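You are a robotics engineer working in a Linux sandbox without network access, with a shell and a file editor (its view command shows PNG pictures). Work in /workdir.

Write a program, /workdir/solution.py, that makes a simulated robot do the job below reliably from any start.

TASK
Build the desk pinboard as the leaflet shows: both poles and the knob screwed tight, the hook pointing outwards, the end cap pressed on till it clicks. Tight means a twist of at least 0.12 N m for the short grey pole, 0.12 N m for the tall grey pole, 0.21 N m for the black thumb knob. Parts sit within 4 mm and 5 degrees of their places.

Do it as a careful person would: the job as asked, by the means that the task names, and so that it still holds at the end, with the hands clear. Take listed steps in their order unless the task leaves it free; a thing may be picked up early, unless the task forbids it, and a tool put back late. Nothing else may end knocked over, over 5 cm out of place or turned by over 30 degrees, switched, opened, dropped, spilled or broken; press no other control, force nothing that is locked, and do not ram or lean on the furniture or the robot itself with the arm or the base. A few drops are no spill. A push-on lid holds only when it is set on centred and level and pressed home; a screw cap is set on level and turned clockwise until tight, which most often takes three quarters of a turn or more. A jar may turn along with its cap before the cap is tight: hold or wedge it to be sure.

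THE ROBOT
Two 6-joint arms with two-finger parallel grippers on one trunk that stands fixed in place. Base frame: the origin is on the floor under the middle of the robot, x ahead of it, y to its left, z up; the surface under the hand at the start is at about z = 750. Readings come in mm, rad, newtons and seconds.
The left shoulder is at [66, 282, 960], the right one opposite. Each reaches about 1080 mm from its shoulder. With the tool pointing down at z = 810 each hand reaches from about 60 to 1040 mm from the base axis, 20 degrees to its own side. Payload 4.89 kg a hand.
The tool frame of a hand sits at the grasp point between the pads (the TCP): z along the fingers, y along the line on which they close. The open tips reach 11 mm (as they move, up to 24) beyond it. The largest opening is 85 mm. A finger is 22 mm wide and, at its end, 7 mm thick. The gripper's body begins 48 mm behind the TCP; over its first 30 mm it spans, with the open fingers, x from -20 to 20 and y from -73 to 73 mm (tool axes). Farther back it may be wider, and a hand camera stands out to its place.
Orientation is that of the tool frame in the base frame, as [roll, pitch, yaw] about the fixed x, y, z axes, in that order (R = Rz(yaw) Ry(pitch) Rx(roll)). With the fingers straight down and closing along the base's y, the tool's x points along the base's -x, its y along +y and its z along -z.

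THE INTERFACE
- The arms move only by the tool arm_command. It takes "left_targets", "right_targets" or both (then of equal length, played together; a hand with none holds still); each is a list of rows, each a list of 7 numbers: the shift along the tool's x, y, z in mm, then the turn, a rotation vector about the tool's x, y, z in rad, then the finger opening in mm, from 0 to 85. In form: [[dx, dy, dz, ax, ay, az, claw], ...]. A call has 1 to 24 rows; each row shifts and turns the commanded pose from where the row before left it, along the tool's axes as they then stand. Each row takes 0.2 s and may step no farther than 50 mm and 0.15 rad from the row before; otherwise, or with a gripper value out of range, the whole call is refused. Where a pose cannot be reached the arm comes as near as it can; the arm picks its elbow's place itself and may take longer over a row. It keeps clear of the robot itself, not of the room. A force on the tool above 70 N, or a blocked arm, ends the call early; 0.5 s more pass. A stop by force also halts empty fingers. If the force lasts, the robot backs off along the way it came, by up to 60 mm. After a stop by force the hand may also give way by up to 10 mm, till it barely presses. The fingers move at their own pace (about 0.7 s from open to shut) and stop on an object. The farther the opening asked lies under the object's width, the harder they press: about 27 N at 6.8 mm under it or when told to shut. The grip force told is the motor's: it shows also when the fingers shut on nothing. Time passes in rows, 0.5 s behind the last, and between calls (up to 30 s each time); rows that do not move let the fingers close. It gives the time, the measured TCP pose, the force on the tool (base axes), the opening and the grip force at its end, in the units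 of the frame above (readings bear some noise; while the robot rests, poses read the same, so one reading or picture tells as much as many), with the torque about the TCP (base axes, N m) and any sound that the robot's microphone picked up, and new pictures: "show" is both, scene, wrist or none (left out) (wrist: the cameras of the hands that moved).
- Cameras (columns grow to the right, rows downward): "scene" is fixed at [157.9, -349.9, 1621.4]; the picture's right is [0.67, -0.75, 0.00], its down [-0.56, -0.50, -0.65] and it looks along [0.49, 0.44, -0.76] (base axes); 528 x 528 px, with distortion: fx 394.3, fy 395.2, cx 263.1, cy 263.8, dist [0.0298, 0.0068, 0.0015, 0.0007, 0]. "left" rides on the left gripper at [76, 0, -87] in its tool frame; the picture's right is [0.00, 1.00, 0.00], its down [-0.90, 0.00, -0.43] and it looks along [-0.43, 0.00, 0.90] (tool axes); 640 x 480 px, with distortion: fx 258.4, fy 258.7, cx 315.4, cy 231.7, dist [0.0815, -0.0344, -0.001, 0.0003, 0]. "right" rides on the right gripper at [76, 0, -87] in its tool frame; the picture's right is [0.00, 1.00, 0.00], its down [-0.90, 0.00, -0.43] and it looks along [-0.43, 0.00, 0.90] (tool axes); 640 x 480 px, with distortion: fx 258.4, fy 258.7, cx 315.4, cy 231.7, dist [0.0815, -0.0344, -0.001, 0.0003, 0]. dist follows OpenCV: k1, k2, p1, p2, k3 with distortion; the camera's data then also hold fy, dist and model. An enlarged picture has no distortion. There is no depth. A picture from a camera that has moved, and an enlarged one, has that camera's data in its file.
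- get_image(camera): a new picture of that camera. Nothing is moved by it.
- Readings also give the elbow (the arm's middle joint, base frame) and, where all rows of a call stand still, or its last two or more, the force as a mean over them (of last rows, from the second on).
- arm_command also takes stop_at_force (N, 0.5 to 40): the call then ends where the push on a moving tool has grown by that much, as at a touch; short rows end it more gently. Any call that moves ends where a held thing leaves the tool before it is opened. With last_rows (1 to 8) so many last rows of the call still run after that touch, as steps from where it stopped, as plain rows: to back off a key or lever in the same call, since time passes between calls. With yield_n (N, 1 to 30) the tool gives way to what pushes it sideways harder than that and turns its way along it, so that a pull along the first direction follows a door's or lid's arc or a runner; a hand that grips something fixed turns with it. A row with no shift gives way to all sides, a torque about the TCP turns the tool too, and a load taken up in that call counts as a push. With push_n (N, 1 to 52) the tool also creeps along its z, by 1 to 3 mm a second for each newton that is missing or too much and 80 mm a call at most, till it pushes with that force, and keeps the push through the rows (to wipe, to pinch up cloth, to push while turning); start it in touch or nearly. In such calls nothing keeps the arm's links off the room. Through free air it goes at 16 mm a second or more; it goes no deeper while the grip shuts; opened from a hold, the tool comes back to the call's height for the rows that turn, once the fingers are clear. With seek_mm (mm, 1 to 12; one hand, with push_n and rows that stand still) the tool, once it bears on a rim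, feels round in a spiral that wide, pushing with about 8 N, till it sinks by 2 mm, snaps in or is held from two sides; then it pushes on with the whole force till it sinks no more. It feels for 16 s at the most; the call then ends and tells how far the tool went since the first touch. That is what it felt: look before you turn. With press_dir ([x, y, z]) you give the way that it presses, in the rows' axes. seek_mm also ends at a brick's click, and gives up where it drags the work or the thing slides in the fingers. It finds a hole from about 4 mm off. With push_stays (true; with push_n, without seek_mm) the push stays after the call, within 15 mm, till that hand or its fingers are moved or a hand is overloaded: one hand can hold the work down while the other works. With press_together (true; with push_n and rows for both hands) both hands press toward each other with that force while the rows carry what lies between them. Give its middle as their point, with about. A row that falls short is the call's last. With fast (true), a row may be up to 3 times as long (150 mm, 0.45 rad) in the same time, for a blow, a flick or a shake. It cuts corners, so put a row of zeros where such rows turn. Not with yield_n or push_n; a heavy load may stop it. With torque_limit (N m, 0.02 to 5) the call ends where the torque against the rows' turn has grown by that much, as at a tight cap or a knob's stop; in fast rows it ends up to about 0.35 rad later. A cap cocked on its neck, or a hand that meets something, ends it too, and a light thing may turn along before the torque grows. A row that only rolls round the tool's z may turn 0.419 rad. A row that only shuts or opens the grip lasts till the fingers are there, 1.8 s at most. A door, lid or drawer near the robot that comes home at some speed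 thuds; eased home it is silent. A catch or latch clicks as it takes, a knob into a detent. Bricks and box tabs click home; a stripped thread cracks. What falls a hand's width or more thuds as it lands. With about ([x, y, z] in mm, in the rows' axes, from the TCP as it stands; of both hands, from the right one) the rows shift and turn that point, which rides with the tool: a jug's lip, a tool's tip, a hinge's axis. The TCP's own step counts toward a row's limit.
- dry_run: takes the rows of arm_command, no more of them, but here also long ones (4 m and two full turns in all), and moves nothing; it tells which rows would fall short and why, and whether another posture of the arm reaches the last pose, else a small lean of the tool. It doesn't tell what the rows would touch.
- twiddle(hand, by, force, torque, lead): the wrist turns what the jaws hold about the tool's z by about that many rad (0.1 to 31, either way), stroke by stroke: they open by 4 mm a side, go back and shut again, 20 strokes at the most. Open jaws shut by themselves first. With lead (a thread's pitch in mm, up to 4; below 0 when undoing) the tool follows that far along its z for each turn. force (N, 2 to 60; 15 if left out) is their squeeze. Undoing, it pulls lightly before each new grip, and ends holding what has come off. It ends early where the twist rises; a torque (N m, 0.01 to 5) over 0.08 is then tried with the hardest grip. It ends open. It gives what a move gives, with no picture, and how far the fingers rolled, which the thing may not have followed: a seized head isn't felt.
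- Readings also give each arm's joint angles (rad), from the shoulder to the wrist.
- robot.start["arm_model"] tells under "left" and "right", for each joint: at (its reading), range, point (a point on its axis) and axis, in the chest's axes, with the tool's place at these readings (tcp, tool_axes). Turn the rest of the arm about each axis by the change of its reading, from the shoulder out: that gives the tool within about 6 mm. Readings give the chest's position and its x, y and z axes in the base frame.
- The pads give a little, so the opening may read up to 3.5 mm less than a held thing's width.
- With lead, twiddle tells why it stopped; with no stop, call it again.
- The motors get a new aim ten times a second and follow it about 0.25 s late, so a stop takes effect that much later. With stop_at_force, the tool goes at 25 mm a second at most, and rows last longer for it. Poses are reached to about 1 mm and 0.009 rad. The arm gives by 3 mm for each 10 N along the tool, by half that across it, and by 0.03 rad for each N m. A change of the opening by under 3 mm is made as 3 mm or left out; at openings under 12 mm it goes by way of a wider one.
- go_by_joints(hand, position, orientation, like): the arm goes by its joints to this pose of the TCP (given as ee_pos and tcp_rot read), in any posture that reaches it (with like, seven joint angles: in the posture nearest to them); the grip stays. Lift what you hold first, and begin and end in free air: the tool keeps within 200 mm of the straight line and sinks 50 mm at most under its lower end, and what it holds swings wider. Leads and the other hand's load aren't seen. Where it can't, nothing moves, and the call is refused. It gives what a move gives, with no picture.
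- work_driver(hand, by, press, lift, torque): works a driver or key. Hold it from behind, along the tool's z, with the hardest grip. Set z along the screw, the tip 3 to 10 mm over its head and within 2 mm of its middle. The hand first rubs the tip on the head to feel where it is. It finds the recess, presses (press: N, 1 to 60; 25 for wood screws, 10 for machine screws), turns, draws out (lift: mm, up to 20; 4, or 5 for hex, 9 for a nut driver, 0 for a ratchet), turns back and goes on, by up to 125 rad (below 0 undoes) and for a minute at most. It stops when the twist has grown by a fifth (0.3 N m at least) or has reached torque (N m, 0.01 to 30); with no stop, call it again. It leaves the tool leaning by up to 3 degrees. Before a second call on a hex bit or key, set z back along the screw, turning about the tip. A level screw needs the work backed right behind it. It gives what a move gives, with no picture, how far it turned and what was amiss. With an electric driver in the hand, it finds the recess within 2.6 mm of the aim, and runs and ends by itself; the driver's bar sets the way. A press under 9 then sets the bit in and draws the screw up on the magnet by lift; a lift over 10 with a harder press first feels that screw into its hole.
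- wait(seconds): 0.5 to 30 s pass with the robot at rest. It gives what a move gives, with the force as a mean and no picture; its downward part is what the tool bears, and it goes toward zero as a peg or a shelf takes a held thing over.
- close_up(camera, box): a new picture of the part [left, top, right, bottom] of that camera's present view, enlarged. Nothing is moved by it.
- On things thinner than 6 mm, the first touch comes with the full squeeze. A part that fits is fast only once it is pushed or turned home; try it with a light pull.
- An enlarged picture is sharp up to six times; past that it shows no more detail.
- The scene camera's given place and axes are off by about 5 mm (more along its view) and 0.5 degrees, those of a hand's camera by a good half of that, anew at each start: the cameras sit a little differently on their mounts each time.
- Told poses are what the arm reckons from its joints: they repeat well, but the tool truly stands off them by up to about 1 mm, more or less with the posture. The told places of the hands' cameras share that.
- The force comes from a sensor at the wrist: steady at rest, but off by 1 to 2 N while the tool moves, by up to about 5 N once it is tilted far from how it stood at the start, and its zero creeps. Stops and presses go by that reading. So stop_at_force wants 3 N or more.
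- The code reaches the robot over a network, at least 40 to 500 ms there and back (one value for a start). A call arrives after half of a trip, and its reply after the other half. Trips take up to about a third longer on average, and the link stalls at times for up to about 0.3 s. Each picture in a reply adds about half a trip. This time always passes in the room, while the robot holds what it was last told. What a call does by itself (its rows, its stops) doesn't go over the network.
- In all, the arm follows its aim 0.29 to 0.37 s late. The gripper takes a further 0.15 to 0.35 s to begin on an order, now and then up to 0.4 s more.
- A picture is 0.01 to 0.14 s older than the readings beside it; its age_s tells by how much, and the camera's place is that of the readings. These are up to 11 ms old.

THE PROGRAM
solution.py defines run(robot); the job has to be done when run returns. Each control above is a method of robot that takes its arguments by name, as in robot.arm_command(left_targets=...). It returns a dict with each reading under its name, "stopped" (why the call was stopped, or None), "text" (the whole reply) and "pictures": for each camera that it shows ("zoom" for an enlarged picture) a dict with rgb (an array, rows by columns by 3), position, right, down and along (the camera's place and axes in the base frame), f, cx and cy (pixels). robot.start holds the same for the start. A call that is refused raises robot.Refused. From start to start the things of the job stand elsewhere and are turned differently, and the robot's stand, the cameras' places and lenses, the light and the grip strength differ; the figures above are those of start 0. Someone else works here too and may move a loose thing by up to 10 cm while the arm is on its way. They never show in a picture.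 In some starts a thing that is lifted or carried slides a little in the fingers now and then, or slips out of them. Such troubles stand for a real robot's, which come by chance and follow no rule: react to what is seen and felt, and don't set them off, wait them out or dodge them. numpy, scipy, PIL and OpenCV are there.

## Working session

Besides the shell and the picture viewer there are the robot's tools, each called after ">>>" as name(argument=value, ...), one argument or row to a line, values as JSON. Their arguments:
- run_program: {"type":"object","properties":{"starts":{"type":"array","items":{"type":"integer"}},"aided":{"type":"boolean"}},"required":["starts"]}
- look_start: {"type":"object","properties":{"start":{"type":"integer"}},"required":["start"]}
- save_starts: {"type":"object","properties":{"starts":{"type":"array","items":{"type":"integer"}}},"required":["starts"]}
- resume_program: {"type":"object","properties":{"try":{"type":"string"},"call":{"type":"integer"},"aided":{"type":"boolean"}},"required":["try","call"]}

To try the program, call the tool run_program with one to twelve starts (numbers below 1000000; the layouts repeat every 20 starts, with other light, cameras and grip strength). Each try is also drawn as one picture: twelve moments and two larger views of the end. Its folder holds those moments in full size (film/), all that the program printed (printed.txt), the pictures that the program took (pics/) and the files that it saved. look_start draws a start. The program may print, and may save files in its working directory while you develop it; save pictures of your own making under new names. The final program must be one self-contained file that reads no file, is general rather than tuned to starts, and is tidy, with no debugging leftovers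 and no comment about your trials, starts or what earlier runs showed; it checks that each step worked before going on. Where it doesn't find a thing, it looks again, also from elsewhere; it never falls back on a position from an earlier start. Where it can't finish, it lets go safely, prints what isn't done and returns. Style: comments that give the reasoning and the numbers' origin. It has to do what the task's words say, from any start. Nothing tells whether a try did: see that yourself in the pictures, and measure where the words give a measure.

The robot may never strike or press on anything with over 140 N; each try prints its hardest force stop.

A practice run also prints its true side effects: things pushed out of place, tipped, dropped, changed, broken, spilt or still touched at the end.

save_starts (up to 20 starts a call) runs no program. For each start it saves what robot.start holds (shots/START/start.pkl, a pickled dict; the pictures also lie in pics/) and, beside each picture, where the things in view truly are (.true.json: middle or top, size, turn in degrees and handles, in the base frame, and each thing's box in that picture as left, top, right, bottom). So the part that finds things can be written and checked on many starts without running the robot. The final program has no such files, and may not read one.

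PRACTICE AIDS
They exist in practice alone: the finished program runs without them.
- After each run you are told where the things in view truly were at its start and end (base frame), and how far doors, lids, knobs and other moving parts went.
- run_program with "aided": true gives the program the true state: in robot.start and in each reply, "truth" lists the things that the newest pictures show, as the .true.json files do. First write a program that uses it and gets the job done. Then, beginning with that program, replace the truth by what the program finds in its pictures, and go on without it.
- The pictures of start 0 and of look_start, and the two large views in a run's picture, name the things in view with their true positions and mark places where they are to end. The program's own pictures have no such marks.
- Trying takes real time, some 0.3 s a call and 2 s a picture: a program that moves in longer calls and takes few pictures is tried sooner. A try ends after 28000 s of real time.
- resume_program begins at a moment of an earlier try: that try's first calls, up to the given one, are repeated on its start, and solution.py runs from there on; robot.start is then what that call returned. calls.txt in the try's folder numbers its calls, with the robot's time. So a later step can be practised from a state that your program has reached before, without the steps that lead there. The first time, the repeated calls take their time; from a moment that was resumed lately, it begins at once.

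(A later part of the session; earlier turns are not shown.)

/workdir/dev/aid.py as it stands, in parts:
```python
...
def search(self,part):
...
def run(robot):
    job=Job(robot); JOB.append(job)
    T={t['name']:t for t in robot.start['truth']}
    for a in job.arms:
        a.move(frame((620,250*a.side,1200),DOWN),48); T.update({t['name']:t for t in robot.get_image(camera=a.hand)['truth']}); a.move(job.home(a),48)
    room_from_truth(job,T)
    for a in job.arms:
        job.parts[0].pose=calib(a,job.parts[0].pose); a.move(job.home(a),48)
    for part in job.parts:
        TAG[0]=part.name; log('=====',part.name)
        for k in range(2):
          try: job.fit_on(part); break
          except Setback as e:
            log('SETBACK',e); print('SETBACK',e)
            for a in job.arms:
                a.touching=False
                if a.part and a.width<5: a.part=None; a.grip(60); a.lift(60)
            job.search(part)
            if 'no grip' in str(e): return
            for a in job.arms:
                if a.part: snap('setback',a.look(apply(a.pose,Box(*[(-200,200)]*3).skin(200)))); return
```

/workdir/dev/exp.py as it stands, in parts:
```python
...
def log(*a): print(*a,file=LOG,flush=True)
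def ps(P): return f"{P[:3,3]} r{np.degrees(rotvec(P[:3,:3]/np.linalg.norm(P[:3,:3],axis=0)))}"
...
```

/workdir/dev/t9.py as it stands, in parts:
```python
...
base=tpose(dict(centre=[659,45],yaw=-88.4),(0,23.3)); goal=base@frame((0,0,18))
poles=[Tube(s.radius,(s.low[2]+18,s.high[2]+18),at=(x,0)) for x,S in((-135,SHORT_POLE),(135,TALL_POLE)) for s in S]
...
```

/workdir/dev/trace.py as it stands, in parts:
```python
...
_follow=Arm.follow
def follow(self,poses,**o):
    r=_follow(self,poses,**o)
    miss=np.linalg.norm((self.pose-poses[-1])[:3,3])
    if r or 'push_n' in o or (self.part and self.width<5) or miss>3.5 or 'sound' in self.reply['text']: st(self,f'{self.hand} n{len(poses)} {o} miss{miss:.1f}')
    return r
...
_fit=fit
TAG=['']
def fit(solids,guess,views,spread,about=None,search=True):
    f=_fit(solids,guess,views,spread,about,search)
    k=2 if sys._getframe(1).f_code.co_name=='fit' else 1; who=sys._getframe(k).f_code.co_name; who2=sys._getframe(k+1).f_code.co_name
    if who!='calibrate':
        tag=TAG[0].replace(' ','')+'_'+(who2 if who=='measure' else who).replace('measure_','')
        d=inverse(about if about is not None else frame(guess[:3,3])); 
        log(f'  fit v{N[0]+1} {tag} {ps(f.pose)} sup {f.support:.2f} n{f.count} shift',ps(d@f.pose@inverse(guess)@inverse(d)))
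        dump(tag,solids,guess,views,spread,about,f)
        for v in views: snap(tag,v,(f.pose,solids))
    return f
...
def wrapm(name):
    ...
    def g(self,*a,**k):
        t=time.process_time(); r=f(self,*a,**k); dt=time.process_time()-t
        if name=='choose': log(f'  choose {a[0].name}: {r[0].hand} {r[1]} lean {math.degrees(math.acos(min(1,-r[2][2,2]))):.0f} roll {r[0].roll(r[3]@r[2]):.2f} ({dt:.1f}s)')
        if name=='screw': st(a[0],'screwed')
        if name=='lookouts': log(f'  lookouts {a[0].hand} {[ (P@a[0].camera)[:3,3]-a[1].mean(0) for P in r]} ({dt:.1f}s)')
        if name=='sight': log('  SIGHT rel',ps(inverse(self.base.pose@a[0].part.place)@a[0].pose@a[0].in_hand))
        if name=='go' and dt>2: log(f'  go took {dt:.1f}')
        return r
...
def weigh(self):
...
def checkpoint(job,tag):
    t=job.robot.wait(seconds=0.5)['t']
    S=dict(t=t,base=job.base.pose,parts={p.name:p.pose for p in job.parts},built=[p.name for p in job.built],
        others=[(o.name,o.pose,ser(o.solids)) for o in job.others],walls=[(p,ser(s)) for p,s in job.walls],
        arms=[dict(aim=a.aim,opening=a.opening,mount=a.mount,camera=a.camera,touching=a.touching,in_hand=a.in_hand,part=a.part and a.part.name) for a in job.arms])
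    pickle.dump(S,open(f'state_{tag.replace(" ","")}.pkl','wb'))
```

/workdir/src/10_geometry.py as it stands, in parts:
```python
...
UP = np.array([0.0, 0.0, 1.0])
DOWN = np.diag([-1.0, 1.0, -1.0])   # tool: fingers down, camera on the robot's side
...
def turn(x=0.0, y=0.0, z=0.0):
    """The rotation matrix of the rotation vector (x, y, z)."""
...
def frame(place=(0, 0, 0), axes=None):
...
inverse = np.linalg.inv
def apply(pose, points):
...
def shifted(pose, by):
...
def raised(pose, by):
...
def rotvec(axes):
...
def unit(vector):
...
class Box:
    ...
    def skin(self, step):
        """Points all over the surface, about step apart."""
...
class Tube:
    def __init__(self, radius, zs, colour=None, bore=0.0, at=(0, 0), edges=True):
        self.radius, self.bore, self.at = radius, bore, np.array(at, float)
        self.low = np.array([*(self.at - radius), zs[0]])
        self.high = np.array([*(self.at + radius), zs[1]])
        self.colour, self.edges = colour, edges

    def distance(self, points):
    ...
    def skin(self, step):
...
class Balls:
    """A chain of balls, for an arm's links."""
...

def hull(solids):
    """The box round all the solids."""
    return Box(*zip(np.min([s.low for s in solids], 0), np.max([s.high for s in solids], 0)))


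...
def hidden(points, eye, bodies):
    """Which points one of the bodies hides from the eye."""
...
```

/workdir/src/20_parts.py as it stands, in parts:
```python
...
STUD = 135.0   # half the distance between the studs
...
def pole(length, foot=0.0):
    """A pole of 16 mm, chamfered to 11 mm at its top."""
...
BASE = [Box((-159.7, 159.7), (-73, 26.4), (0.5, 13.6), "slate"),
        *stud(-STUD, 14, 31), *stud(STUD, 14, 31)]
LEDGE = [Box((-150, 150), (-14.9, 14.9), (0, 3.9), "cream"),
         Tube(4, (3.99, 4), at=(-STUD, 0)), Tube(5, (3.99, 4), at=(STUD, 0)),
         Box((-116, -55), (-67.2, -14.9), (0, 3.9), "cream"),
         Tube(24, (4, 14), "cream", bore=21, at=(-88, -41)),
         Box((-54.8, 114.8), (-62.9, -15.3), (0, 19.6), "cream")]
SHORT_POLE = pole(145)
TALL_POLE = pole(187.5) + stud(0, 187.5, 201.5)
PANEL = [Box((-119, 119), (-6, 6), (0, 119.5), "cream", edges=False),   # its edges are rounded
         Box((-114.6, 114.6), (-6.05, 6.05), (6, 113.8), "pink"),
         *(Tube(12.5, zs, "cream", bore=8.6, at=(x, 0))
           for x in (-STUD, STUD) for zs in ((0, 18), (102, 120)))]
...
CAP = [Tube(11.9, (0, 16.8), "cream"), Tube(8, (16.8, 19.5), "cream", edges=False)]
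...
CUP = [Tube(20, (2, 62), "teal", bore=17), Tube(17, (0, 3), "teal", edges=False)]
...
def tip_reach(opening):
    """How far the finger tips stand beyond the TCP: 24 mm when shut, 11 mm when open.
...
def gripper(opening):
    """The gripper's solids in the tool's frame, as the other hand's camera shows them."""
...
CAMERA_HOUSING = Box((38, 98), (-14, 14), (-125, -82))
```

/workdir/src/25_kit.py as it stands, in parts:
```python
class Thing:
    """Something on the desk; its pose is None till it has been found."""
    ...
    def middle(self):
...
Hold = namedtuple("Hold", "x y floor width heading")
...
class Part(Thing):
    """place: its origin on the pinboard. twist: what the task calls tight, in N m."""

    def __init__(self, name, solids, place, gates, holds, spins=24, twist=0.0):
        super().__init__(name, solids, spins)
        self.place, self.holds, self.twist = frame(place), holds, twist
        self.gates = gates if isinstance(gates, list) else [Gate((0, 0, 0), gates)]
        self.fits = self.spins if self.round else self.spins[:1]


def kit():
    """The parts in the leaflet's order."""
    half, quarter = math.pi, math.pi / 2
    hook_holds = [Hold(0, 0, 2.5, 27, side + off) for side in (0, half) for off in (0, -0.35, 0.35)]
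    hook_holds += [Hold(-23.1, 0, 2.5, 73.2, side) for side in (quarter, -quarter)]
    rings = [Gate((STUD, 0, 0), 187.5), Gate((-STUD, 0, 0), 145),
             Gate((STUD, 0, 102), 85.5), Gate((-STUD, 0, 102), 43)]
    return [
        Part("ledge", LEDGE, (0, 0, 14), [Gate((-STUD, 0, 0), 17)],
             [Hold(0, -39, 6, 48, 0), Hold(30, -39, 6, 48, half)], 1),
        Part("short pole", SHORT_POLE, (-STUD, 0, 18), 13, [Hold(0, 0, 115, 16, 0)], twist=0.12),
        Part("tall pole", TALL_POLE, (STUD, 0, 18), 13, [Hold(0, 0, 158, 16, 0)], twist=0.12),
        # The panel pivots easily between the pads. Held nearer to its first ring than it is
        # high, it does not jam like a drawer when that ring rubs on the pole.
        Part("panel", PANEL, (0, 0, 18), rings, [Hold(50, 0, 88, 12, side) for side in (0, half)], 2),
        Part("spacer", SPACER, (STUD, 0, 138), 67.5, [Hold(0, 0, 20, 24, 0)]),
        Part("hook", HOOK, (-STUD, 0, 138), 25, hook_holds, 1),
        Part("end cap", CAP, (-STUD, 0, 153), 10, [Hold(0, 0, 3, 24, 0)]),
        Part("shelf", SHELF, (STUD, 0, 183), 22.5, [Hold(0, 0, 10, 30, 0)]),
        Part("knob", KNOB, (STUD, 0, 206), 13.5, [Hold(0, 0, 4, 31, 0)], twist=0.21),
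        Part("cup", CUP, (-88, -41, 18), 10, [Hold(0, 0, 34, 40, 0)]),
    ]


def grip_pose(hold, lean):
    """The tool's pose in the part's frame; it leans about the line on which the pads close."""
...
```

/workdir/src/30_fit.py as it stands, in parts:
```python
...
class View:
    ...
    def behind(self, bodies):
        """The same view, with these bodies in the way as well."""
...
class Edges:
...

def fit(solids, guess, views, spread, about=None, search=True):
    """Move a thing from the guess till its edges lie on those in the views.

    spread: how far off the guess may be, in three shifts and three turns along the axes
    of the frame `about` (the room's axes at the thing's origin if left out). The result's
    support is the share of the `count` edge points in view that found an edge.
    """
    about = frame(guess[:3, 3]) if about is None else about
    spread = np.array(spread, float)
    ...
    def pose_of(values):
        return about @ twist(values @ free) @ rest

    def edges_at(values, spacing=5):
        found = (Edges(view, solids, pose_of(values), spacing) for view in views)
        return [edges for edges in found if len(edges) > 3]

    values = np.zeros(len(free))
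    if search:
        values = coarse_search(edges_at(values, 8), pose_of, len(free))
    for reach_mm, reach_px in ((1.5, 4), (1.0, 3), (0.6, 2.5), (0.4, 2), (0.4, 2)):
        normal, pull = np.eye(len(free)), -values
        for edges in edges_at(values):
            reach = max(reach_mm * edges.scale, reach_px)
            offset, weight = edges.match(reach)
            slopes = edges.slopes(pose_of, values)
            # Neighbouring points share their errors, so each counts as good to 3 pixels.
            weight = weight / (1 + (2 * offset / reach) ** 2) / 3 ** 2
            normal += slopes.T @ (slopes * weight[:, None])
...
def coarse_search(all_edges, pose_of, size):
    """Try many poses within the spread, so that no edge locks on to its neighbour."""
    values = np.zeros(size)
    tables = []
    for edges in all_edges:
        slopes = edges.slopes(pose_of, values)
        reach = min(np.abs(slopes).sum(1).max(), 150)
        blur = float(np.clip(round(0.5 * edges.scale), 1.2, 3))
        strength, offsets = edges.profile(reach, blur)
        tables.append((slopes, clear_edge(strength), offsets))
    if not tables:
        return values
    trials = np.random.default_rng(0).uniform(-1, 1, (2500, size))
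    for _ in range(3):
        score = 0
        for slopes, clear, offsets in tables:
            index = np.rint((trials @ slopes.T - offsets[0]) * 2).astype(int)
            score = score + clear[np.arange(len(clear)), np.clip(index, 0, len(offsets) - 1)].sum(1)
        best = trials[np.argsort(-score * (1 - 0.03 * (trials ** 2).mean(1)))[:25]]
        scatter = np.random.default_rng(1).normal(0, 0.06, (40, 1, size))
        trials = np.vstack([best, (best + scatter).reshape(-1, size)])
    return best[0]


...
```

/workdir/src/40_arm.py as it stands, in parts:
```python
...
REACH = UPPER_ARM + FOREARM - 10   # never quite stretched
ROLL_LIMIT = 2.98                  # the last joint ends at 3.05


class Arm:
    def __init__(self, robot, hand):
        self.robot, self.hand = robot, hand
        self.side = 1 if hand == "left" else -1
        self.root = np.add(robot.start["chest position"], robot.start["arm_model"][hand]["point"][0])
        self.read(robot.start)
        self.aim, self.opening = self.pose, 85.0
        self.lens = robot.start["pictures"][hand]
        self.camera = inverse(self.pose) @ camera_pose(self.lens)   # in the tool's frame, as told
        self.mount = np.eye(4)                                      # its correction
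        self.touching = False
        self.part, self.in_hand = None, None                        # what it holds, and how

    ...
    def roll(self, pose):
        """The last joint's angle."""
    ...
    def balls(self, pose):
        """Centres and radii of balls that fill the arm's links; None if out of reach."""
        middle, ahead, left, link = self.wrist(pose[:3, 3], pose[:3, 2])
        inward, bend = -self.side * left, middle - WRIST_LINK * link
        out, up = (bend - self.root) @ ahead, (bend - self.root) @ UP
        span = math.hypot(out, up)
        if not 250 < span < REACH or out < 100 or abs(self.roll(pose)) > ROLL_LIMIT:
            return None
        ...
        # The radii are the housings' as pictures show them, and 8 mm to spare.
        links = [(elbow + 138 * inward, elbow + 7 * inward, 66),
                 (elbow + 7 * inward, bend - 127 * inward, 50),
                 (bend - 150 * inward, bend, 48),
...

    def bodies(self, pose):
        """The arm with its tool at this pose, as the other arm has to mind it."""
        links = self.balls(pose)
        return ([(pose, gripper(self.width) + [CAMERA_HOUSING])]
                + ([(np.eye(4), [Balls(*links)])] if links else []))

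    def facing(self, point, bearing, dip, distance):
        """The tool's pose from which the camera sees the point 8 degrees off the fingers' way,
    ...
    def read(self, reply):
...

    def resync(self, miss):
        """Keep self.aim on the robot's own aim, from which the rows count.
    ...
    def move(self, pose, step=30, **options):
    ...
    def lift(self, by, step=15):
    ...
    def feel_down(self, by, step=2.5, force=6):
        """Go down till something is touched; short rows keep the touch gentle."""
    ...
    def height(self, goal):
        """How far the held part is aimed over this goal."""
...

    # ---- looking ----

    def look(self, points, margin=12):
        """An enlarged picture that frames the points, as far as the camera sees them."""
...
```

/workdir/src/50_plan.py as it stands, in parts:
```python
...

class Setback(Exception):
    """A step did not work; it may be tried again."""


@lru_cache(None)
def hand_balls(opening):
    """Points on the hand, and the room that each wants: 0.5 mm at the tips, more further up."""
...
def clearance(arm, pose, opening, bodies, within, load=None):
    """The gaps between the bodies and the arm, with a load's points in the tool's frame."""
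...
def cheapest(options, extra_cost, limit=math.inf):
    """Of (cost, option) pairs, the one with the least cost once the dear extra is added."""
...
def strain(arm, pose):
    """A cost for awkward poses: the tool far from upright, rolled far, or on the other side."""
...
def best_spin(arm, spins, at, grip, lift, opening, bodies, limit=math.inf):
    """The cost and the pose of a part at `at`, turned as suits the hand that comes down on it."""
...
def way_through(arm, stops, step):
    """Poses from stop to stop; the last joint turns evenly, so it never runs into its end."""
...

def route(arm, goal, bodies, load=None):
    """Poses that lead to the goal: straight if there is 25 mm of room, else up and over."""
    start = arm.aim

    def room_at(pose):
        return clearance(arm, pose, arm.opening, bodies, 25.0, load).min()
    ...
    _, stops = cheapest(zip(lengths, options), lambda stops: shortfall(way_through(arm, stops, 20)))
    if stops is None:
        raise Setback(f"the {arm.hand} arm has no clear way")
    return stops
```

View /workdir/pics/a.png

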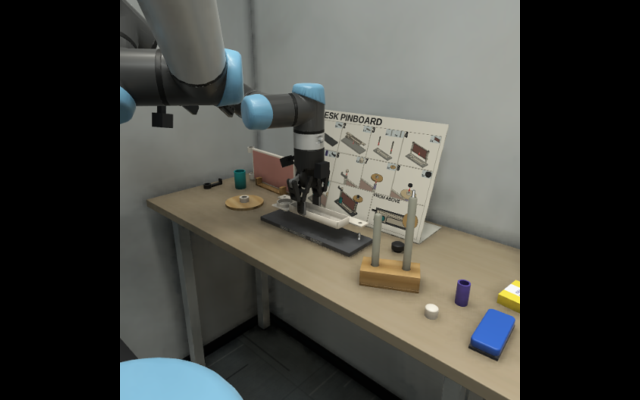

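```bash
cd /workdir; python3 - <<'E'
import re
def sub(f,a,b,n=1):
    s=open(f).read(); assert a in s,(f,a); open(f,'w').write(s.replace(a,b)); 
F='src/30_fit.py'
sub(F,'''    if search:
        values = coarse_search(edges_at(values, 8), pose_of, len(free))
''','''    for share in (1, 0.25):   # the search is linear, so it is made again round its first result
        values = values + share * coarse_search(
            edges_at(values, 8), lambda step: pose_of(values + share * step), len(free))
''')
sub(F,"def fit(solids, guess, views, spread, about=None, search=True):","def fit(solids, guess, views, spread, about=None):")
sub(F,'''    trials = np.random.default_rng(0).uniform(-1, 1, (2500, size))
    for _ in range(3):
        score = 0
        for slopes, clear, offsets in tables:
            index = np.rint((trials @ slopes.T - offsets[0]) * 2).astype(int)
            score = score + clear[np.arange(len(clear)), np.clip(index, 0, len(offsets) - 1)].sum(1)
        best = trials[np.argsort(-score * (1 - 0.03 * (trials ** 2).mean(1)))[:25]]
        scatter = np.random.default_rng(1).normal(0, 0.06, (40, 1, size))
        trials = np.vstack([best, (best + scatter).reshape(-1, size)])
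    return best[0]
''','''    random = np.random.default_rng(0)
    trials = np.vstack([values, random.uniform(-1, 1, (3000, size)), random.normal(0, 0.25, (1000, size))])
    for scatter in (0.2, 0.1, 0.05, 0.025, 0):
        score = 0
        for slopes, clear, offsets in tables:
            index = np.rint((trials @ slopes.T - offsets[0]) * 2).astype(int)
            score = score + clear[np.arange(len(clear)), np.clip(index, 0, len(offsets) - 1)].sum(1)
        best = trials[np.argsort(-score * (1 - 0.03 * (trials ** 2).mean(1)))[:50]]
        trials = np.vstack([best, (best + random.normal(0, scatter, (25, 50, size))).reshape(-1, size)])
    return best[0]
''')
F='src/40_arm.py'
sub(F,'''        links = [(elbow + 138 * inward, elbow + 7 * inward, 66),''','''        links = [(self.root + 138 * inward, elbow + 138 * inward, 66),
                 (elbow + 138 * inward, elbow + 7 * inward, 66),''')
sub(F,'''        if not 250 < span < REACH or out < 100 or abs(self.roll(pose)) > ROLL_LIMIT:''','''        if not 250 < span < REACH or min(bend[0], middle[0]) < TRUNK or abs(self.roll(pose)) > ROLL_LIMIT:''')
sub(F,'''ROLL_LIMIT = 2.98 ''','''TRUNK = 200.0                      # the wrist stays this far ahead of the robot's middle
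ROLL_LIMIT = 2.98 ''')
sub(F,'''        return ([(pose, gripper(self.width) + [CAMERA_HOUSING])]
                + ([(np.eye(4), [Balls(*links)])] if links else []))''','''        return ([(pose, gripper(self.width) + [CAMERA_HOUSING])]
                + ([(np.eye(4), [Balls(links[0], links[1] + spare)])] if links else []))''')
sub(F,"def bodies(self, pose):","def bodies(self, pose, spare=0.0):")
s=open(F).read()
i=s.index("    def follow("); j=s.index("    def resync(")
s=s[:i]+'''    def rows(self, poses):
        """The command that leads the aim through the poses."""
        rows = []
        for pose in poses:
            step, self.aim = inverse(self.aim) @ pose, pose
            rows.append([*map(float, [*step[:3, 3], *rotvec(step[:3, :3]), self.opening])])
        return {self.hand + "_targets": rows}

    def follow(self, poses, **options):
        """Play one row for each pose; returns why the arm stopped early, or None."""
        for first in range(0, len(poses), 24):
            self.read(self.robot.arm_command(**self.rows(poses[first:first + 24]), **options))
            stopped = self.reply["stopped"]
            miss = self.pose[:3, 3] - self.aim[:3, 3]
            if stopped and "on the row's line" in stopped:   # a touch, always on an upright way
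                self.aim = raised(self.aim, miss[2])
            elif stopped or "push_n" in options:
                self.aim = self.pose
            elif np.linalg.norm(miss) > 8:
                self.aim, stopped = self.pose, "it fell short"
            elif not options and not self.touching:
                self.resync(miss)
            if stopped:
                return stopped
        return None

'''+s[j:]
open(F,'w').write(s)
F='src/50_plan.py'
sub(F,'''def route(arm, goal, bodies, load=None):
    """Poses that lead to the goal: straight if there is 25 mm of room, else up and over."""
    start = arm.aim

''','''def route(arm, start, goal, bodies, load=None):
    """Stops on a way to the goal: straight if there is 25 mm of room, else up and over."""
''')
sub(F,'''    if stops is None:
        raise Setback(f"the {arm.hand} arm has no clear way")
    return stops''','''    return stops''')
F='src/25_kit.py'
sub(F,'''        # The panel pivots easily between the pads. Held nearer to its first ring than it is
        # high, it does not jam like a drawer when that ring rubs on the pole.
        Part("panel", PANEL, (0, 0, 18), rings, [Hold(50, 0, 88, 12, side) for side in (0, half)], 2),''','''        Part("panel", PANEL, (0, 0, 18), rings, [Hold(-30, 0, 88, 12, side) for side in (0, half)], 2),''')
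F='src/10_geometry.py'
sub(F,'''def hull(solids):''','''def moved(solid, by):
    solid = copy(solid)
    solid.low, solid.high = solid.low + by, solid.high + by
    return solid


def hull(solids):''')
sub(F,'''        self.radius, self.bore, self.at = radius, bore, np.array(at, float)
        self.low = np.array([*(self.at - radius), zs[0]])
        self.high = np.array([*(self.at + radius), zs[1]])
        self.colour, self.edges = colour, edges
''','''        self.low = np.array([*np.subtract(at, radius), zs[0]], float)
        self.high = np.array([*np.add(at, radius), zs[1]], float)
        self.radius, self.bore, self.colour, self.edges = radius, bore, colour, edges

    @property
    def at(self):
        return self.low[:2] + self.radius
''')
E
cat > src/60_job.py <<'E'

# ======================================================================================
# The desk as the robot knows it, and moving about in it
# ======================================================================================

HOVER = 55.0   # lifts a pole out of its block, and brings the finger tips over any part
SIGHT = 25.0   # a part waits so high over a rim: clear of the stud, and with the rim in view


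class Desk:
    def __init__(self, robot):
        self.robot = robot
        self.arms = [Arm(robot, "left"), Arm(robot, "right")]
        self.base, self.parts = Thing("base", BASE), kit()
        self.others, self.walls = [], []
        self.built = []     # the parts that are on the pinboard
        self.refused = []   # places that an arm would not go to

    def bodies(self, *without):
        for arm in self.arms:
            if arm.part:
                arm.part.pose = arm.pose @ arm.in_hand
        return [thing.body for thing in [self.base] + self.parts + self.others
                if thing.pose is not None and thing not in without]

    def obstacles(self, arm, *without):
        other = self.other(arm)
        return self.bodies(arm.part, *without) + self.walls + other.bodies(other.aim, 10)

    def other(self, arm):
        return self.arms[arm is self.arms[0]]

    def goal(self, part):
        return self.base.pose @ part.place

    def move_board(self, pose):
        change = pose @ inverse(self.base.pose)
        for thing in [self.base] + self.built:
            thing.pose = change @ thing.pose

    # ---- moving ----

    def home(self, arm):
        """Where an arm waits: high, short of the desk, with its camera on the desk's middle."""
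        return frame((400, 370 * arm.side, 1200), turn(z=-0.85 * arm.side) @ turn(y=-0.45) @ DOWN)

    def way(self, arm, start, goal):
        """The stops on a clear way, by way of the arm's home if need be; None if there is none."""
        bodies, home = self.obstacles(arm), self.home(arm)
        load = apply(arm.in_hand, skin(arm.part.solids, 12)) if arm.part else None
        stops = route(arm, start, goal, bodies, load)
        if stops is None:
            there, back = route(arm, start, home, bodies, load), route(arm, home, goal, bodies, load)
            stops = there and back and there + back[1:]
        return stops

    def go(self, arm, goal):
        if np.linalg.norm((goal - arm.aim)[:3] * [50, 50, 50, 1]) < 3:
            return
        stops = self.way(arm, arm.aim, goal)
        if stops is None:
            raise Setback(f"the {arm.hand} arm has no clear way")
        stopped = arm.follow(way_through(arm, stops, 25 if arm.part else 40) + [goal])
        arm.check_hold()
        if stopped:
            self.refused.append(goal[:3, 3])
            raise Setback(f"the {arm.hand} arm stopped on its way: {stopped}")

    def park(self, arm):
        self.go(arm, self.home(arm))

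    def travel(self, arm, goal, opening=None):
        """Go there with the other arm out of the way, and with the fingers no wider than need be."""
        self.park(self.other(arm))
        if opening is not None and opening < arm.opening:
            arm.grip(opening)
        self.go(arm, goal)
        if opening is not None and opening > arm.opening:
            arm.grip(opening)

    # ---- measuring ----

    def view(self, arm, points):
        view = arm.look(points)
        view.screens += self.other(arm).bodies(self.other(arm).pose)
        return view

    def fit(self, solids, guess, views, subjects, spread, about=None):
        """Fit the subjects' solids to views in which all other things may hide something."""
        return fit(solids, guess, [view.behind(self.bodies(*subjects)) for view in views], spread, about)

    def measure(self, arm, thing, guess, spread):
        view = self.view(arm, apply(guess, thing.hull.skin(40)))
        return self.fit(thing.solids, guess, [view], [thing], spread)

    def measure_loose(self, arm, part):
        """Look whether a loose part is still where it was, and exactly where."""
        lean = 0.03 if part.solids in (SHORT_POLE, TALL_POLE, PANEL) else 0
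        found = self.measure(arm, part, part.pose, (6, 6, 1, lean, lean, 0 if part.round else 0.04))
        if found.support < 0.55:
            return False
        part.pose = found.pose
        return True

    def lookouts(self, arm, rim, subjects, keep_clear=()):
        """Two poses from which this arm's camera sees a rim well, from different sides."""
        points = rim + np.array(list(product((-9, 9), (-9, 9), (2, SIGHT))))
        other = self.other(arm)
        screens = self.bodies(*subjects) + other.bodies(other.aim)
        bodies = self.obstacles(arm) + list(keep_clear)
        options = []
        for bearing, dip, distance in product(np.radians(range(-135, 136, 15)), (0.5, 0.75, 1.05),
                                              (260, 340, 450, 600)):
            pose = arm.facing(points.mean(0), bearing, dip, distance)
            cost = 0.3 * strain(arm, pose) + 0.5 * dip + distance / 900
            if (cost < math.inf and clearance(arm, pose, arm.opening, bodies, 40.0).min() >= 30
                    and all(np.linalg.norm(pose[:3, 3] - place) > 60 for place in self.refused)):
                eye = (pose @ arm.camera)[:3, 3]
                options.append((cost + 4 * hidden(points, eye, screens).mean(), unit(rim - eye), pose))
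        while len(options) > 1:
            pair = min(combinations(options, 2), key=lambda pair: (
                pair[0][0] + pair[1][0] + 2 * (pair[0][1] @ pair[1][1]) ** 2))
            poses = sorted((option[2] for option in pair), key=lambda pose: np.linalg.norm(pose - arm.aim))
            barred = next((end for start, end in zip([arm.aim] + poses, poses)
                           if self.way(arm, start, end) is None), None)
            if barred is None:
                return poses
            options = [option for option in options if option[2] is not barred]
        raise Setback("there is no room to look")

    def landmarks(self, part):
        """What the part goes on to, and its solids in the pinboard's frame."""
        marks = [other for other in self.built if other is not part and (
            other.solids is LEDGE if part.solids is CUP else other.solids in (SHORT_POLE, TALL_POLE))]
        solids = [moved(solid, mark.place[:3, 3]) for mark in marks for solid in mark.solids]
        return (marks, solids) if part.solids is CUP else ([self.base] + marks, BASE + solids)

    def see_board(self, arm, part, rim):
        """A close view of a rim, and the change that puts the board in it where it is known to be."""
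        marks, solids = self.landmarks(part)
        views = [self.view(arm, points) for points in
                 (apply(self.base.pose, hull(solids).skin(40)), rim + Box(*[(-35, 35)] * 3).skin(70))]
        found = self.fit(solids, self.base.pose, views, marks, (5, 5, 3, 0.004, 0.004, 0.02), frame(rim))
        if found.support < 0.45:
            raise Setback("the base is not where it was")
        return views[1], self.base.pose @ inverse(found.pose)

    def sight(self, witness, part, rim, lookouts, spread, about):
        """Measure a part against a rim on the board, from both lookouts.

        Both are seen in the same pictures, so the errors of arms and cameras cancel.
        """
        views, holder = [], self.other(witness)
        # In a grip the panel is as much thinner, rings and all, as the fingers have closed.
        squash = np.diag([1, min(holder.width / 12, 1) if holder.part and part.solids is PANEL else 1, 1, 1])
        for pose in sorted(lookouts, key=lambda pose: np.linalg.norm(pose - witness.aim)):
            self.go(witness, pose)
            close, correction = self.see_board(witness, part, rim)
            for view in (close, self.view(witness, apply(part.pose, part.hull.skin(40)))):
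                view.pose = correction @ view.pose
                views.append(view)
        found = self.fit(part.solids, part.pose @ squash, views, [part], spread, about)
        if found.support < 0.45:
            raise Setback(f"the {part.name} is not seen where it should be")
        return found.pose @ inverse(squash)
E
cat > src/70_build.py <<'E'


# ======================================================================================
# The job
# ======================================================================================

# The holes have 0.6 to 1 mm of play. Where two tries at the measured place fail, the
# next ones go round it.
PECKS = [(0, 0)] * 2 + [(radius * math.cos(2.4 * k), radius * math.sin(2.4 * k))
                        for k, radius in enumerate(np.linspace(0.6, 1.6, 8))]
LEANS = np.radians([0, 10, -10, 20, -20, 30, -30, 40, -40, 50, -50])


def wide(hold):
    """The opening with which the fingers come down round a part."""
    return min(hold.width + 22, 85)


class Job(Desk):
    # ---- taking a part ----

    def choose(self, part):
        """The arm, the hold, the grip and the part's turn that suit both ends of its way."""
        chosen = {}

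        def cost(option):
            arm, hold, lean = option
            grip, bodies = grip_pose(hold, lean), self.obstacles(arm, part)
            points = apply(grip, hand_balls(round(hold.width) + 4)[0])
            if min(solid.distance(points).min() for solid in part.solids) < 0.5:
                return math.inf
            take, start = best_spin(arm, part.spins, part.pose, grip, HOVER, wide(hold), bodies)
            if start is None:
                return math.inf
            put, _ = best_spin(arm, part.fits, self.goal(part), grip, part.gates[0].height + SIGHT,
                               hold.width + 12, bodies)
            chosen[option] = arm, hold, grip, start
            return take + put

        options = [(abs(lean) * (3 if part.twist else 1), (arm, hold, lean))
                   for arm, hold, lean in product(self.arms, part.holds, LEANS)]
        _, option = cheapest(options, cost)
        if option is None:
            raise Setback(f"no grip on the {part.name} is in reach and clear of the room")
        return chosen[option]

    def take(self, part):
        for _ in range(4):
            arm, hold, grip, part.pose = self.choose(part)
            planned = part.pose
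            self.travel(arm, raised(planned @ grip, HOVER), wide(hold))
            if not self.measure_loose(arm, part):
                self.search(part)
            elif np.linalg.norm((part.pose - planned)[:3, 3]) < 6:
                break
        else:
            raise Setback(f"the {part.name} does not stay where it was seen")
        arm.move(raised(part.pose @ grip, HOVER - 10))
        if arm.feel_down(HOVER - 10, 5):
            arm.lift(HOVER)
            raise Setback(f"the fingers met something on their way to the {part.name}")
        arm.grip(0)
        if abs(arm.width - hold.width) > 4:
            arm.grip(wide(hold))
            arm.lift(HOVER)
            raise Setback(f"the fingers did not close on the {part.name}")
        # Closing has drawn the part to the middle between the pads.
        arm.part, arm.in_hand, arm.held = part, inverse(arm.pose) @ part.pose, arm.width
        arm.in_hand[1, 3] = inverse(grip)[1, 3]
        arm.lift(HOVER, 12)
        arm.check_hold()
        return arm

    # ---- putting it on ----

    def put_on(self, arm):
        """Bring the held part down on its place as far as it goes by itself."""
        part, grip, gate = arm.part, inverse(arm.in_hand), arm.part.gates[0]
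        over = gate.height + SIGHT
        _, goal = best_spin(arm, part.fits, self.goal(part), grip, over, arm.width + 12, self.obstacles(arm))
        if goal is None:
            raise Setback(f"the {part.name} cannot be brought to its place as it is held")
        self.travel(arm, raised(goal @ grip, over))
        arm.touching = True
        rim = apply(raised(goal, gate.height), gate.point)
        lookouts = self.lookouts(self.other(arm), rim, [part], arm.bodies(goal @ grip, 10))
        for peck in PECKS:
            self.line_up(arm, shifted(goal, (*peck, 0)), gate, rim, lookouts)
            if part.solids is PANEL:
                return Fork(self, arm, goal).lower()
            free = arm.weigh()
            if self.pass_rim(arm, goal, gate.height, free):
                return self.lower(arm, goal, free)
            arm.lift(max(gate.height + 8 - arm.height(goal), 3), 3)
        raise Setback(f"the {part.name} does not find its way over the rim")

    def line_up(self, arm, goal, gate, rim, lookouts):
        """Bring the held part's hole over its rim, and the part square to its place.

        The arm rounds its turns to 0.009 rad, which is 1.7 mm at the tall pole's foot. So
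        the last correction is a mere shift, taken from pictures made after the last turn.
        """
        part = arm.part
        for last in (False, False, True):
            # A part that slides does so along the pads, or turns between them.
            spread = (10, 3, 12, 0.015, 0.12, 0 if part.round else 0.03)
            seen = self.sight(self.other(arm), part, rim, lookouts, spread, arm.pose)
            arm.in_hand = inverse(arm.pose) @ seen
            if last or np.linalg.norm(rotvec(seen[:3, :3].T @ goal[:3, :3])) < 0.009:
                break
            arm.move(raised(goal, arm.height(goal)) @ inverse(arm.in_hand), 5)
            arm.check_hold()
        miss = apply(goal, gate.point) - apply(seen, gate.point)
        arm.move(frame(arm.pose[:3, 3] + miss * [1, 1, 0], arm.aim[:3, :3]), 5)
        arm.check_hold()

    def pass_rim(self, arm, goal, height, free):
        """Feel the way past a rim in small steps; False if the part lands on it."""
        if arm.feel_down(arm.height(goal) - height):
            return False
        while arm.height(goal) > height - 4:
            arm.follow([raised(arm.aim, -1.5)])
            force, torque = arm.weigh() - free
            if force[2] > 3 or np.linalg.norm(torque[:2]) > 0.25:
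                return False
        return True

    def lower(self, arm, goal, free):
        """Go on down to the seat. Where the part rubs, give way: 0.15 mm to the newton."""
        while arm.feel_down(arm.height(goal) + 2) and arm.height(goal) > arm.part.proud + 1.5:
            before = arm.height(goal)
            arm.lift(2)
            arm.move(shifted(arm.aim, 0.15 * (arm.weigh() - free)[0] * [1, 1, 0]))
            if arm.feel_down(4, 2) and arm.height(goal) > before - 0.7:
                break
        arm.check_hold()
        self.let_go(arm)

    def let_go(self, arm):
        part = arm.part
        part.pose = arm.pose @ arm.in_hand
        arm.part, arm.touching = None, False
        self.built.append(part)
        arm.grip(arm.width + 12)

    def back_off(self, arm):
        arm.lift(HOVER)
        self.park(self.other(arm))
        self.park(arm)

    # ---- making it fast ----

    def screw(self, arm, part):
        """Turn the part till it takes half as much again as the task asks for."""
        for _ in range(6):
            arm.read(self.robot.twiddle(hand=arm.hand, by=31, force=15, torque=1.5 * part.twist, lead=1))
            arm.aim, arm.opening = arm.pose, arm.width
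            if arm.reply["stopped"]:
                break
        arm.grip(arm.width + 6)

    def regrip(self, part):
        """Put open fingers round a standing part, along its axis."""
        hold, grip = part.holds[0], grip_pose(part.holds[0], 0)
        at = raised(self.goal(part), part.proud / 2)
        options = [best_spin(arm, part.spins, at, grip, HOVER, wide(hold), self.obstacles(arm, part)) + (arm,)
                   for arm in self.arms]
        _, at, arm = min(options, key=lambda option: option[0])
        if at is None:
            raise Setback(f"no hand gets straight down on the {part.name}")
        self.travel(arm, raised(at @ grip, HOVER), wide(hold))
        found = self.measure(arm, part, at, (3, 3, 3, 0.04, 0.04, 0))
        centre = apply(found.pose, (0, 0, hold.floor)) - hold.floor * UP
        arm.move(raised(frame(centre, at[:3, :3]) @ grip, HOVER - 10))
        arm.feel_down(HOVER - 10, 5)
        return arm

    def press(self, arm, part):
        top = apply(self.goal(part), (0, 0, 20))
        arm.lift(35)
        arm.grip(0)
        arm.move(frame(top + [0, 0, 14] - 24 * arm.aim[:3, 2], arm.aim[:3, :3]))
        arm.feel_down(16, 2)
        for push in (20, 35, 50):
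            arm.follow([arm.aim] * 10, push_n=push, press_dir=[*map(float, -arm.aim[2, :3])])

    def fit_on(self, part):
        arm = self.take(part)
        self.put_on(arm)
        if part.twist:
            if arm.pose[2, 2] > -0.995:
                self.back_off(arm)
                arm = self.regrip(part)
            self.screw(arm, part)
        if part.solids is CAP:
            self.press(arm, part)
        self.back_off(arm)
        part.pose = self.goal(part)
        rim = apply(part.pose, (0, 0, 5))
        witness = self.arms[int(rim[1] < 0)]
        part.pose = self.sight(witness, part, rim, self.lookouts(witness, rim, [part]),
                               (2, 2, 8, 0.02, 0.02, 0 if part.round else 0.1), None)
        self.park(witness)
E
cat > src/65_fork.py <<'E'


class Fork:
    """Lowers the panel on to the poles without squeezing it.

    A grip squashes the felt panel, rings and all, and then they don't go over the poles.
    So the other hand's open fingers carry it from below, like a fork, while the hand that
    brought it only keeps it upright. Its own weight takes it down, so nothing can be forced.
    """

    def __init__(self, desk, guide, goal):
        self.desk, self.guide, self.arm, self.panel = desk, guide, desk.other(guide), guide.part
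        self.goal = goal
        self.shift = np.zeros(3)   # of both hands, in the pinboard's frame
        self.height = self.panel.gates[0].height - 1
        self.top = None            # the guide's pose, if the panel were at its place

    def pose(self, height):
        """The fork under the panel at this height. It comes from the robot's side, and tips
        as it sinks, to keep its camera off the desk."""
        ahead = self.goal[:3, 1] * np.sign(self.goal[0, 1])
        pitch = np.interp(height, (40, 75, 150), (0.7, 0.45, 0.1))
        axes = turn(z=math.atan2(ahead[1], ahead[0])) @ turn(y=pitch - math.pi / 2) @ DOWN
        # The panel's near edge lies on the fingers' sides, 15 mm from their tips.
        edge = apply(self.goal, (-6, 0, height)) - 5 * ahead
        return frame(edge - axes @ [-11, 0, tip_reach(85) - 15], axes)

    def ride(self, height, step=3.0, wiggle=0.0):
        """Take both hands to this height. The wiggle goes to and fro, since a circling
        one would walk the panel round the first pole."""
        beats = [(1, 0), (1, 0), (-1, 0), (-1, 0), (0, 0), (0, 1), (0, 1), (0, -1), (0, -1), (0, 0)]
        heights = np.linspace(self.height, height, math.ceil(abs(height - self.height) / step) + 2)[1:]
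        shifts = [self.shift + [*(wiggle * np.array(beats[k % 10])), 0] for k in range(len(heights) - 1)]
        rows = [(self.goal[:3, :3] @ shift, h) for shift, h in zip(shifts + [self.shift], heights)]
        for first in range(0, len(rows), 24):
            chunk = rows[first:first + 24]
            reply = self.desk.robot.arm_command(
                **self.guide.rows([shifted(self.top, shift + h * UP) for shift, h in chunk]),
                **self.arm.rows([shifted(self.pose(h), shift) for shift, h in chunk]), stop_at_force=15)
            for arm in (self.guide, self.arm):
                arm.read(reply)
                if reply["stopped"]:
                    arm.aim = arm.pose
            if reply["stopped"]:
                raise Setback("a hand met something while lowering the panel")
        self.height = height

    def rings(self, spread):
        """Where the fork's camera sees the two lower rings, from where they should be."""
        desk, guess = self.desk, raised(self.goal, self.height)
        view = desk.view(self.arm, apply(guess, self.panel.hull.skin(40)))
        self.panel.pose = guess
        marks, solids = desk.landmarks(self.panel)
        board = desk.fit(solids, desk.base.pose, [view], marks, (3, 3, 2, 0, 0, 0.004), guess)
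        view.pose = desk.base.pose @ inverse(board.pose) @ view.pose
        found = desk.fit(PANEL, guess, [view], [self.panel], spread, guess @ frame((STUD, 0, 0)))
        rings = np.array([(STUD, 0, 0), (-STUD, 0, 0)])
        return apply(inverse(guess) @ found.pose, rings) - rings, found.support

    def lower(self):
        guide, arm, gates = self.guide, self.arm, self.panel.gates
        guide.feel_down(guide.height(self.goal) - self.height - 2.5)
        guide.check_hold()
        arm.grip(85)
        under = raised(self.pose(self.height), -12)
        self.desk.go(arm, under @ frame((0, 0, -45)))
        arm.touching = True
        arm.move(under, 10)
        arm.move(self.pose(self.height), 3)
        guide.grip(12.5)
        guide.part, self.top = None, raised(guide.aim, -self.height)
        for gate in gates:
            for wiggle in (0.5, 1.0, 1.5, 2.0, 2.5):
                self.ride(min(gate.height + 4, gates[0].height - 1 + 5 * (wiggle > 0.5)))
                for _ in range(3 if gate is gates[1] else 0):
                    (_, off), support = self.rings((0.6, 0.6, 2, 0.02, 0.01, 0.05))
                    if support < 0.6 or abs(off[1]) < 1:
                        break
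                    self.shift[1] -= np.clip(0.55 * off[1], -3, 3)
                    self.ride(self.height)
                self.ride(max(gate.height - 10, 38), 0.5, wiggle)
                off, support = self.rings((1, 1, 9, 0.01, 0.05, 0.01))
                if support > 0.6 and off[:, 2].max() < 3.5:
                    break
            else:
                raise Setback("a ring of the panel does not go over its pole")
        # The fork can't go lower than the tray. A touch of the pads (about 1.5 N) takes over.
        guide.grip(16)
        guide.grip(11.2)
        arm.move(arm.aim @ frame((0, 0, -60)), 5)
        guide.feel_down(self.height + 3)
        guide.grip(24)
        guide.touching = arm.touching = False
        self.panel.pose = self.goal
        self.desk.built.append(self.panel)
E
python3 - <<'E'
def sub(f,a,b,n=1):
    s=open(f).read(); assert a in s,(f,a); open(f,'w').write(s.replace(a,b)); 
F='src/40_arm.py'
sub(F,'''        self.part, self.in_hand = None, None                        # what it holds, and how''','''        self.part, self.in_hand, self.held = None, None, None       # what it holds, how, how wide''')
sub(F,'''    # ---- looking ----''','''    def check_hold(self):
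        if self.part and abs(self.width - self.held) > 2:
            raise Setback(f"the {self.part.name} has slipped out of its grip")

    # ---- looking ----''')
sub(F,'''class Arm:''','''class Setback(Exception):
    """A step did not work; it may be tried again."""


class Arm:''')
sub('src/50_plan.py','''class Setback(Exception):
    """A step did not work; it may be tried again."""


''','')
F='src/25_kit.py'
sub(F,'''    """place: its origin on the pinboard. twist: what the task calls tight, in N m."""

    def __init__(self, name, solids, place, gates, holds, spins=24, twist=0.0):
        super().__init__(name, solids, spins)
        self.place, self.holds, self.twist = frame(place), holds, twist''','''    """place: its origin on the pinboard. twist: what the task calls tight, in N m.
    proud: how high over its place it may come to rest before it is screwed or pressed home."""

    def __init__(self, name, solids, place, gates, holds, spins=24, twist=0.0, proud=0.0):
        super().__init__(name, solids, spins)
        self.place, self.holds, self.twist, self.proud = frame(place), holds, twist, proud''')
sub(F,"twist=0.12)","twist=0.12, proud=7)"); sub(F,"twist=0.21)","twist=0.21, proud=7)"); sub(F,"[Hold(0, 0, 3, 24, 0)])","[Hold(0, 0, 3, 24, 0)], proud=6)")
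F='dev/trace.py'
sub(F,"def fit(solids,guess,views,spread,about=None,search=True):\n    f=_fit(solids,guess,views,spread,about,search)","def fit(solids,guess,views,spread,about=None):\n    f=_fit(solids,guess,views,spread,about)")
sub(F,"""        if name=='lookouts': log(f'  lookouts {a[0].hand} {[ (P@a[0].camera)[:3,3]-a[1].mean(0) for P in r]} ({dt:.1f}s)')
        if name=='sight': log('  SIGHT rel',ps(inverse(self.base.pose@a[0].part.place)@a[0].pose@a[0].in_hand))""","""        if name=='lookouts': log(f'  lookouts {a[0].hand}',*[ ((P@a[0].camera)[:3,3]-a[1]).round() for P in r],f'({dt:.1f}s)')
        if name=='sight': log('  SIGHT rel',ps(inverse(self.goal(a[1]))@r),f'({dt:.1f}s)')""")
sub(F,"part=a.part and a.part.name)","part=a.part and a.part.name,held=a.held)")
open(F,'a').write('''
_rings=Fork.rings
def rings(self,s):
    r=_rings(self,s); log(f'  RINGS h{self.height:.0f} shift{self.shift[:2]}',r[0][0],r[0][1],f'{r[1]:.2f} w{self.guide.width}'); return r
Fork.rings=rings
''')
sub('dev/aid.py',"          try: job.fit_on(part); break","          try: job.fit_on(part); checkpoint(job,part.name); break")
sub('dev/aid.py',"if a.part and a.width<5: a.part=None; a.grip(60); a.lift(60)","if a.part and a.width<3: a.part=None; a.grip(60); a.lift(60)")
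E
cat >> dev/res.py <<'E'
_unser=unser
def unser(L):
    for n,d in L: d.pop('at',None)
    return _unser(L)
E
./build.sh dev/exp.py dev/trace.py dev/aid.py; cd dev; python3 t9.py
```

```text
253.7
board [-0.16 -0.99  0.52] r[0.   0.   0.01] (0.8703775012389738, 128)
[  0.21   1.38 173.94] r[-0.13  1.69 -0.64] (0.5188584496422144, 104) [135.15  -0.13 169.96   1.  ] [-134.72    2.89  177.93    1.  ]
253.7
board [ 0.17 -0.91 -0.22] r[0.   0.   0.18] (0.9725843818748873, 347)
[  0.28  -4.56 134.15] r[-0.38  4.82  2.09] (0.9474973106641293, 68) [134.72   0.33 122.79   1.  ] [-134.15   -9.44  145.5     1.  ]
```

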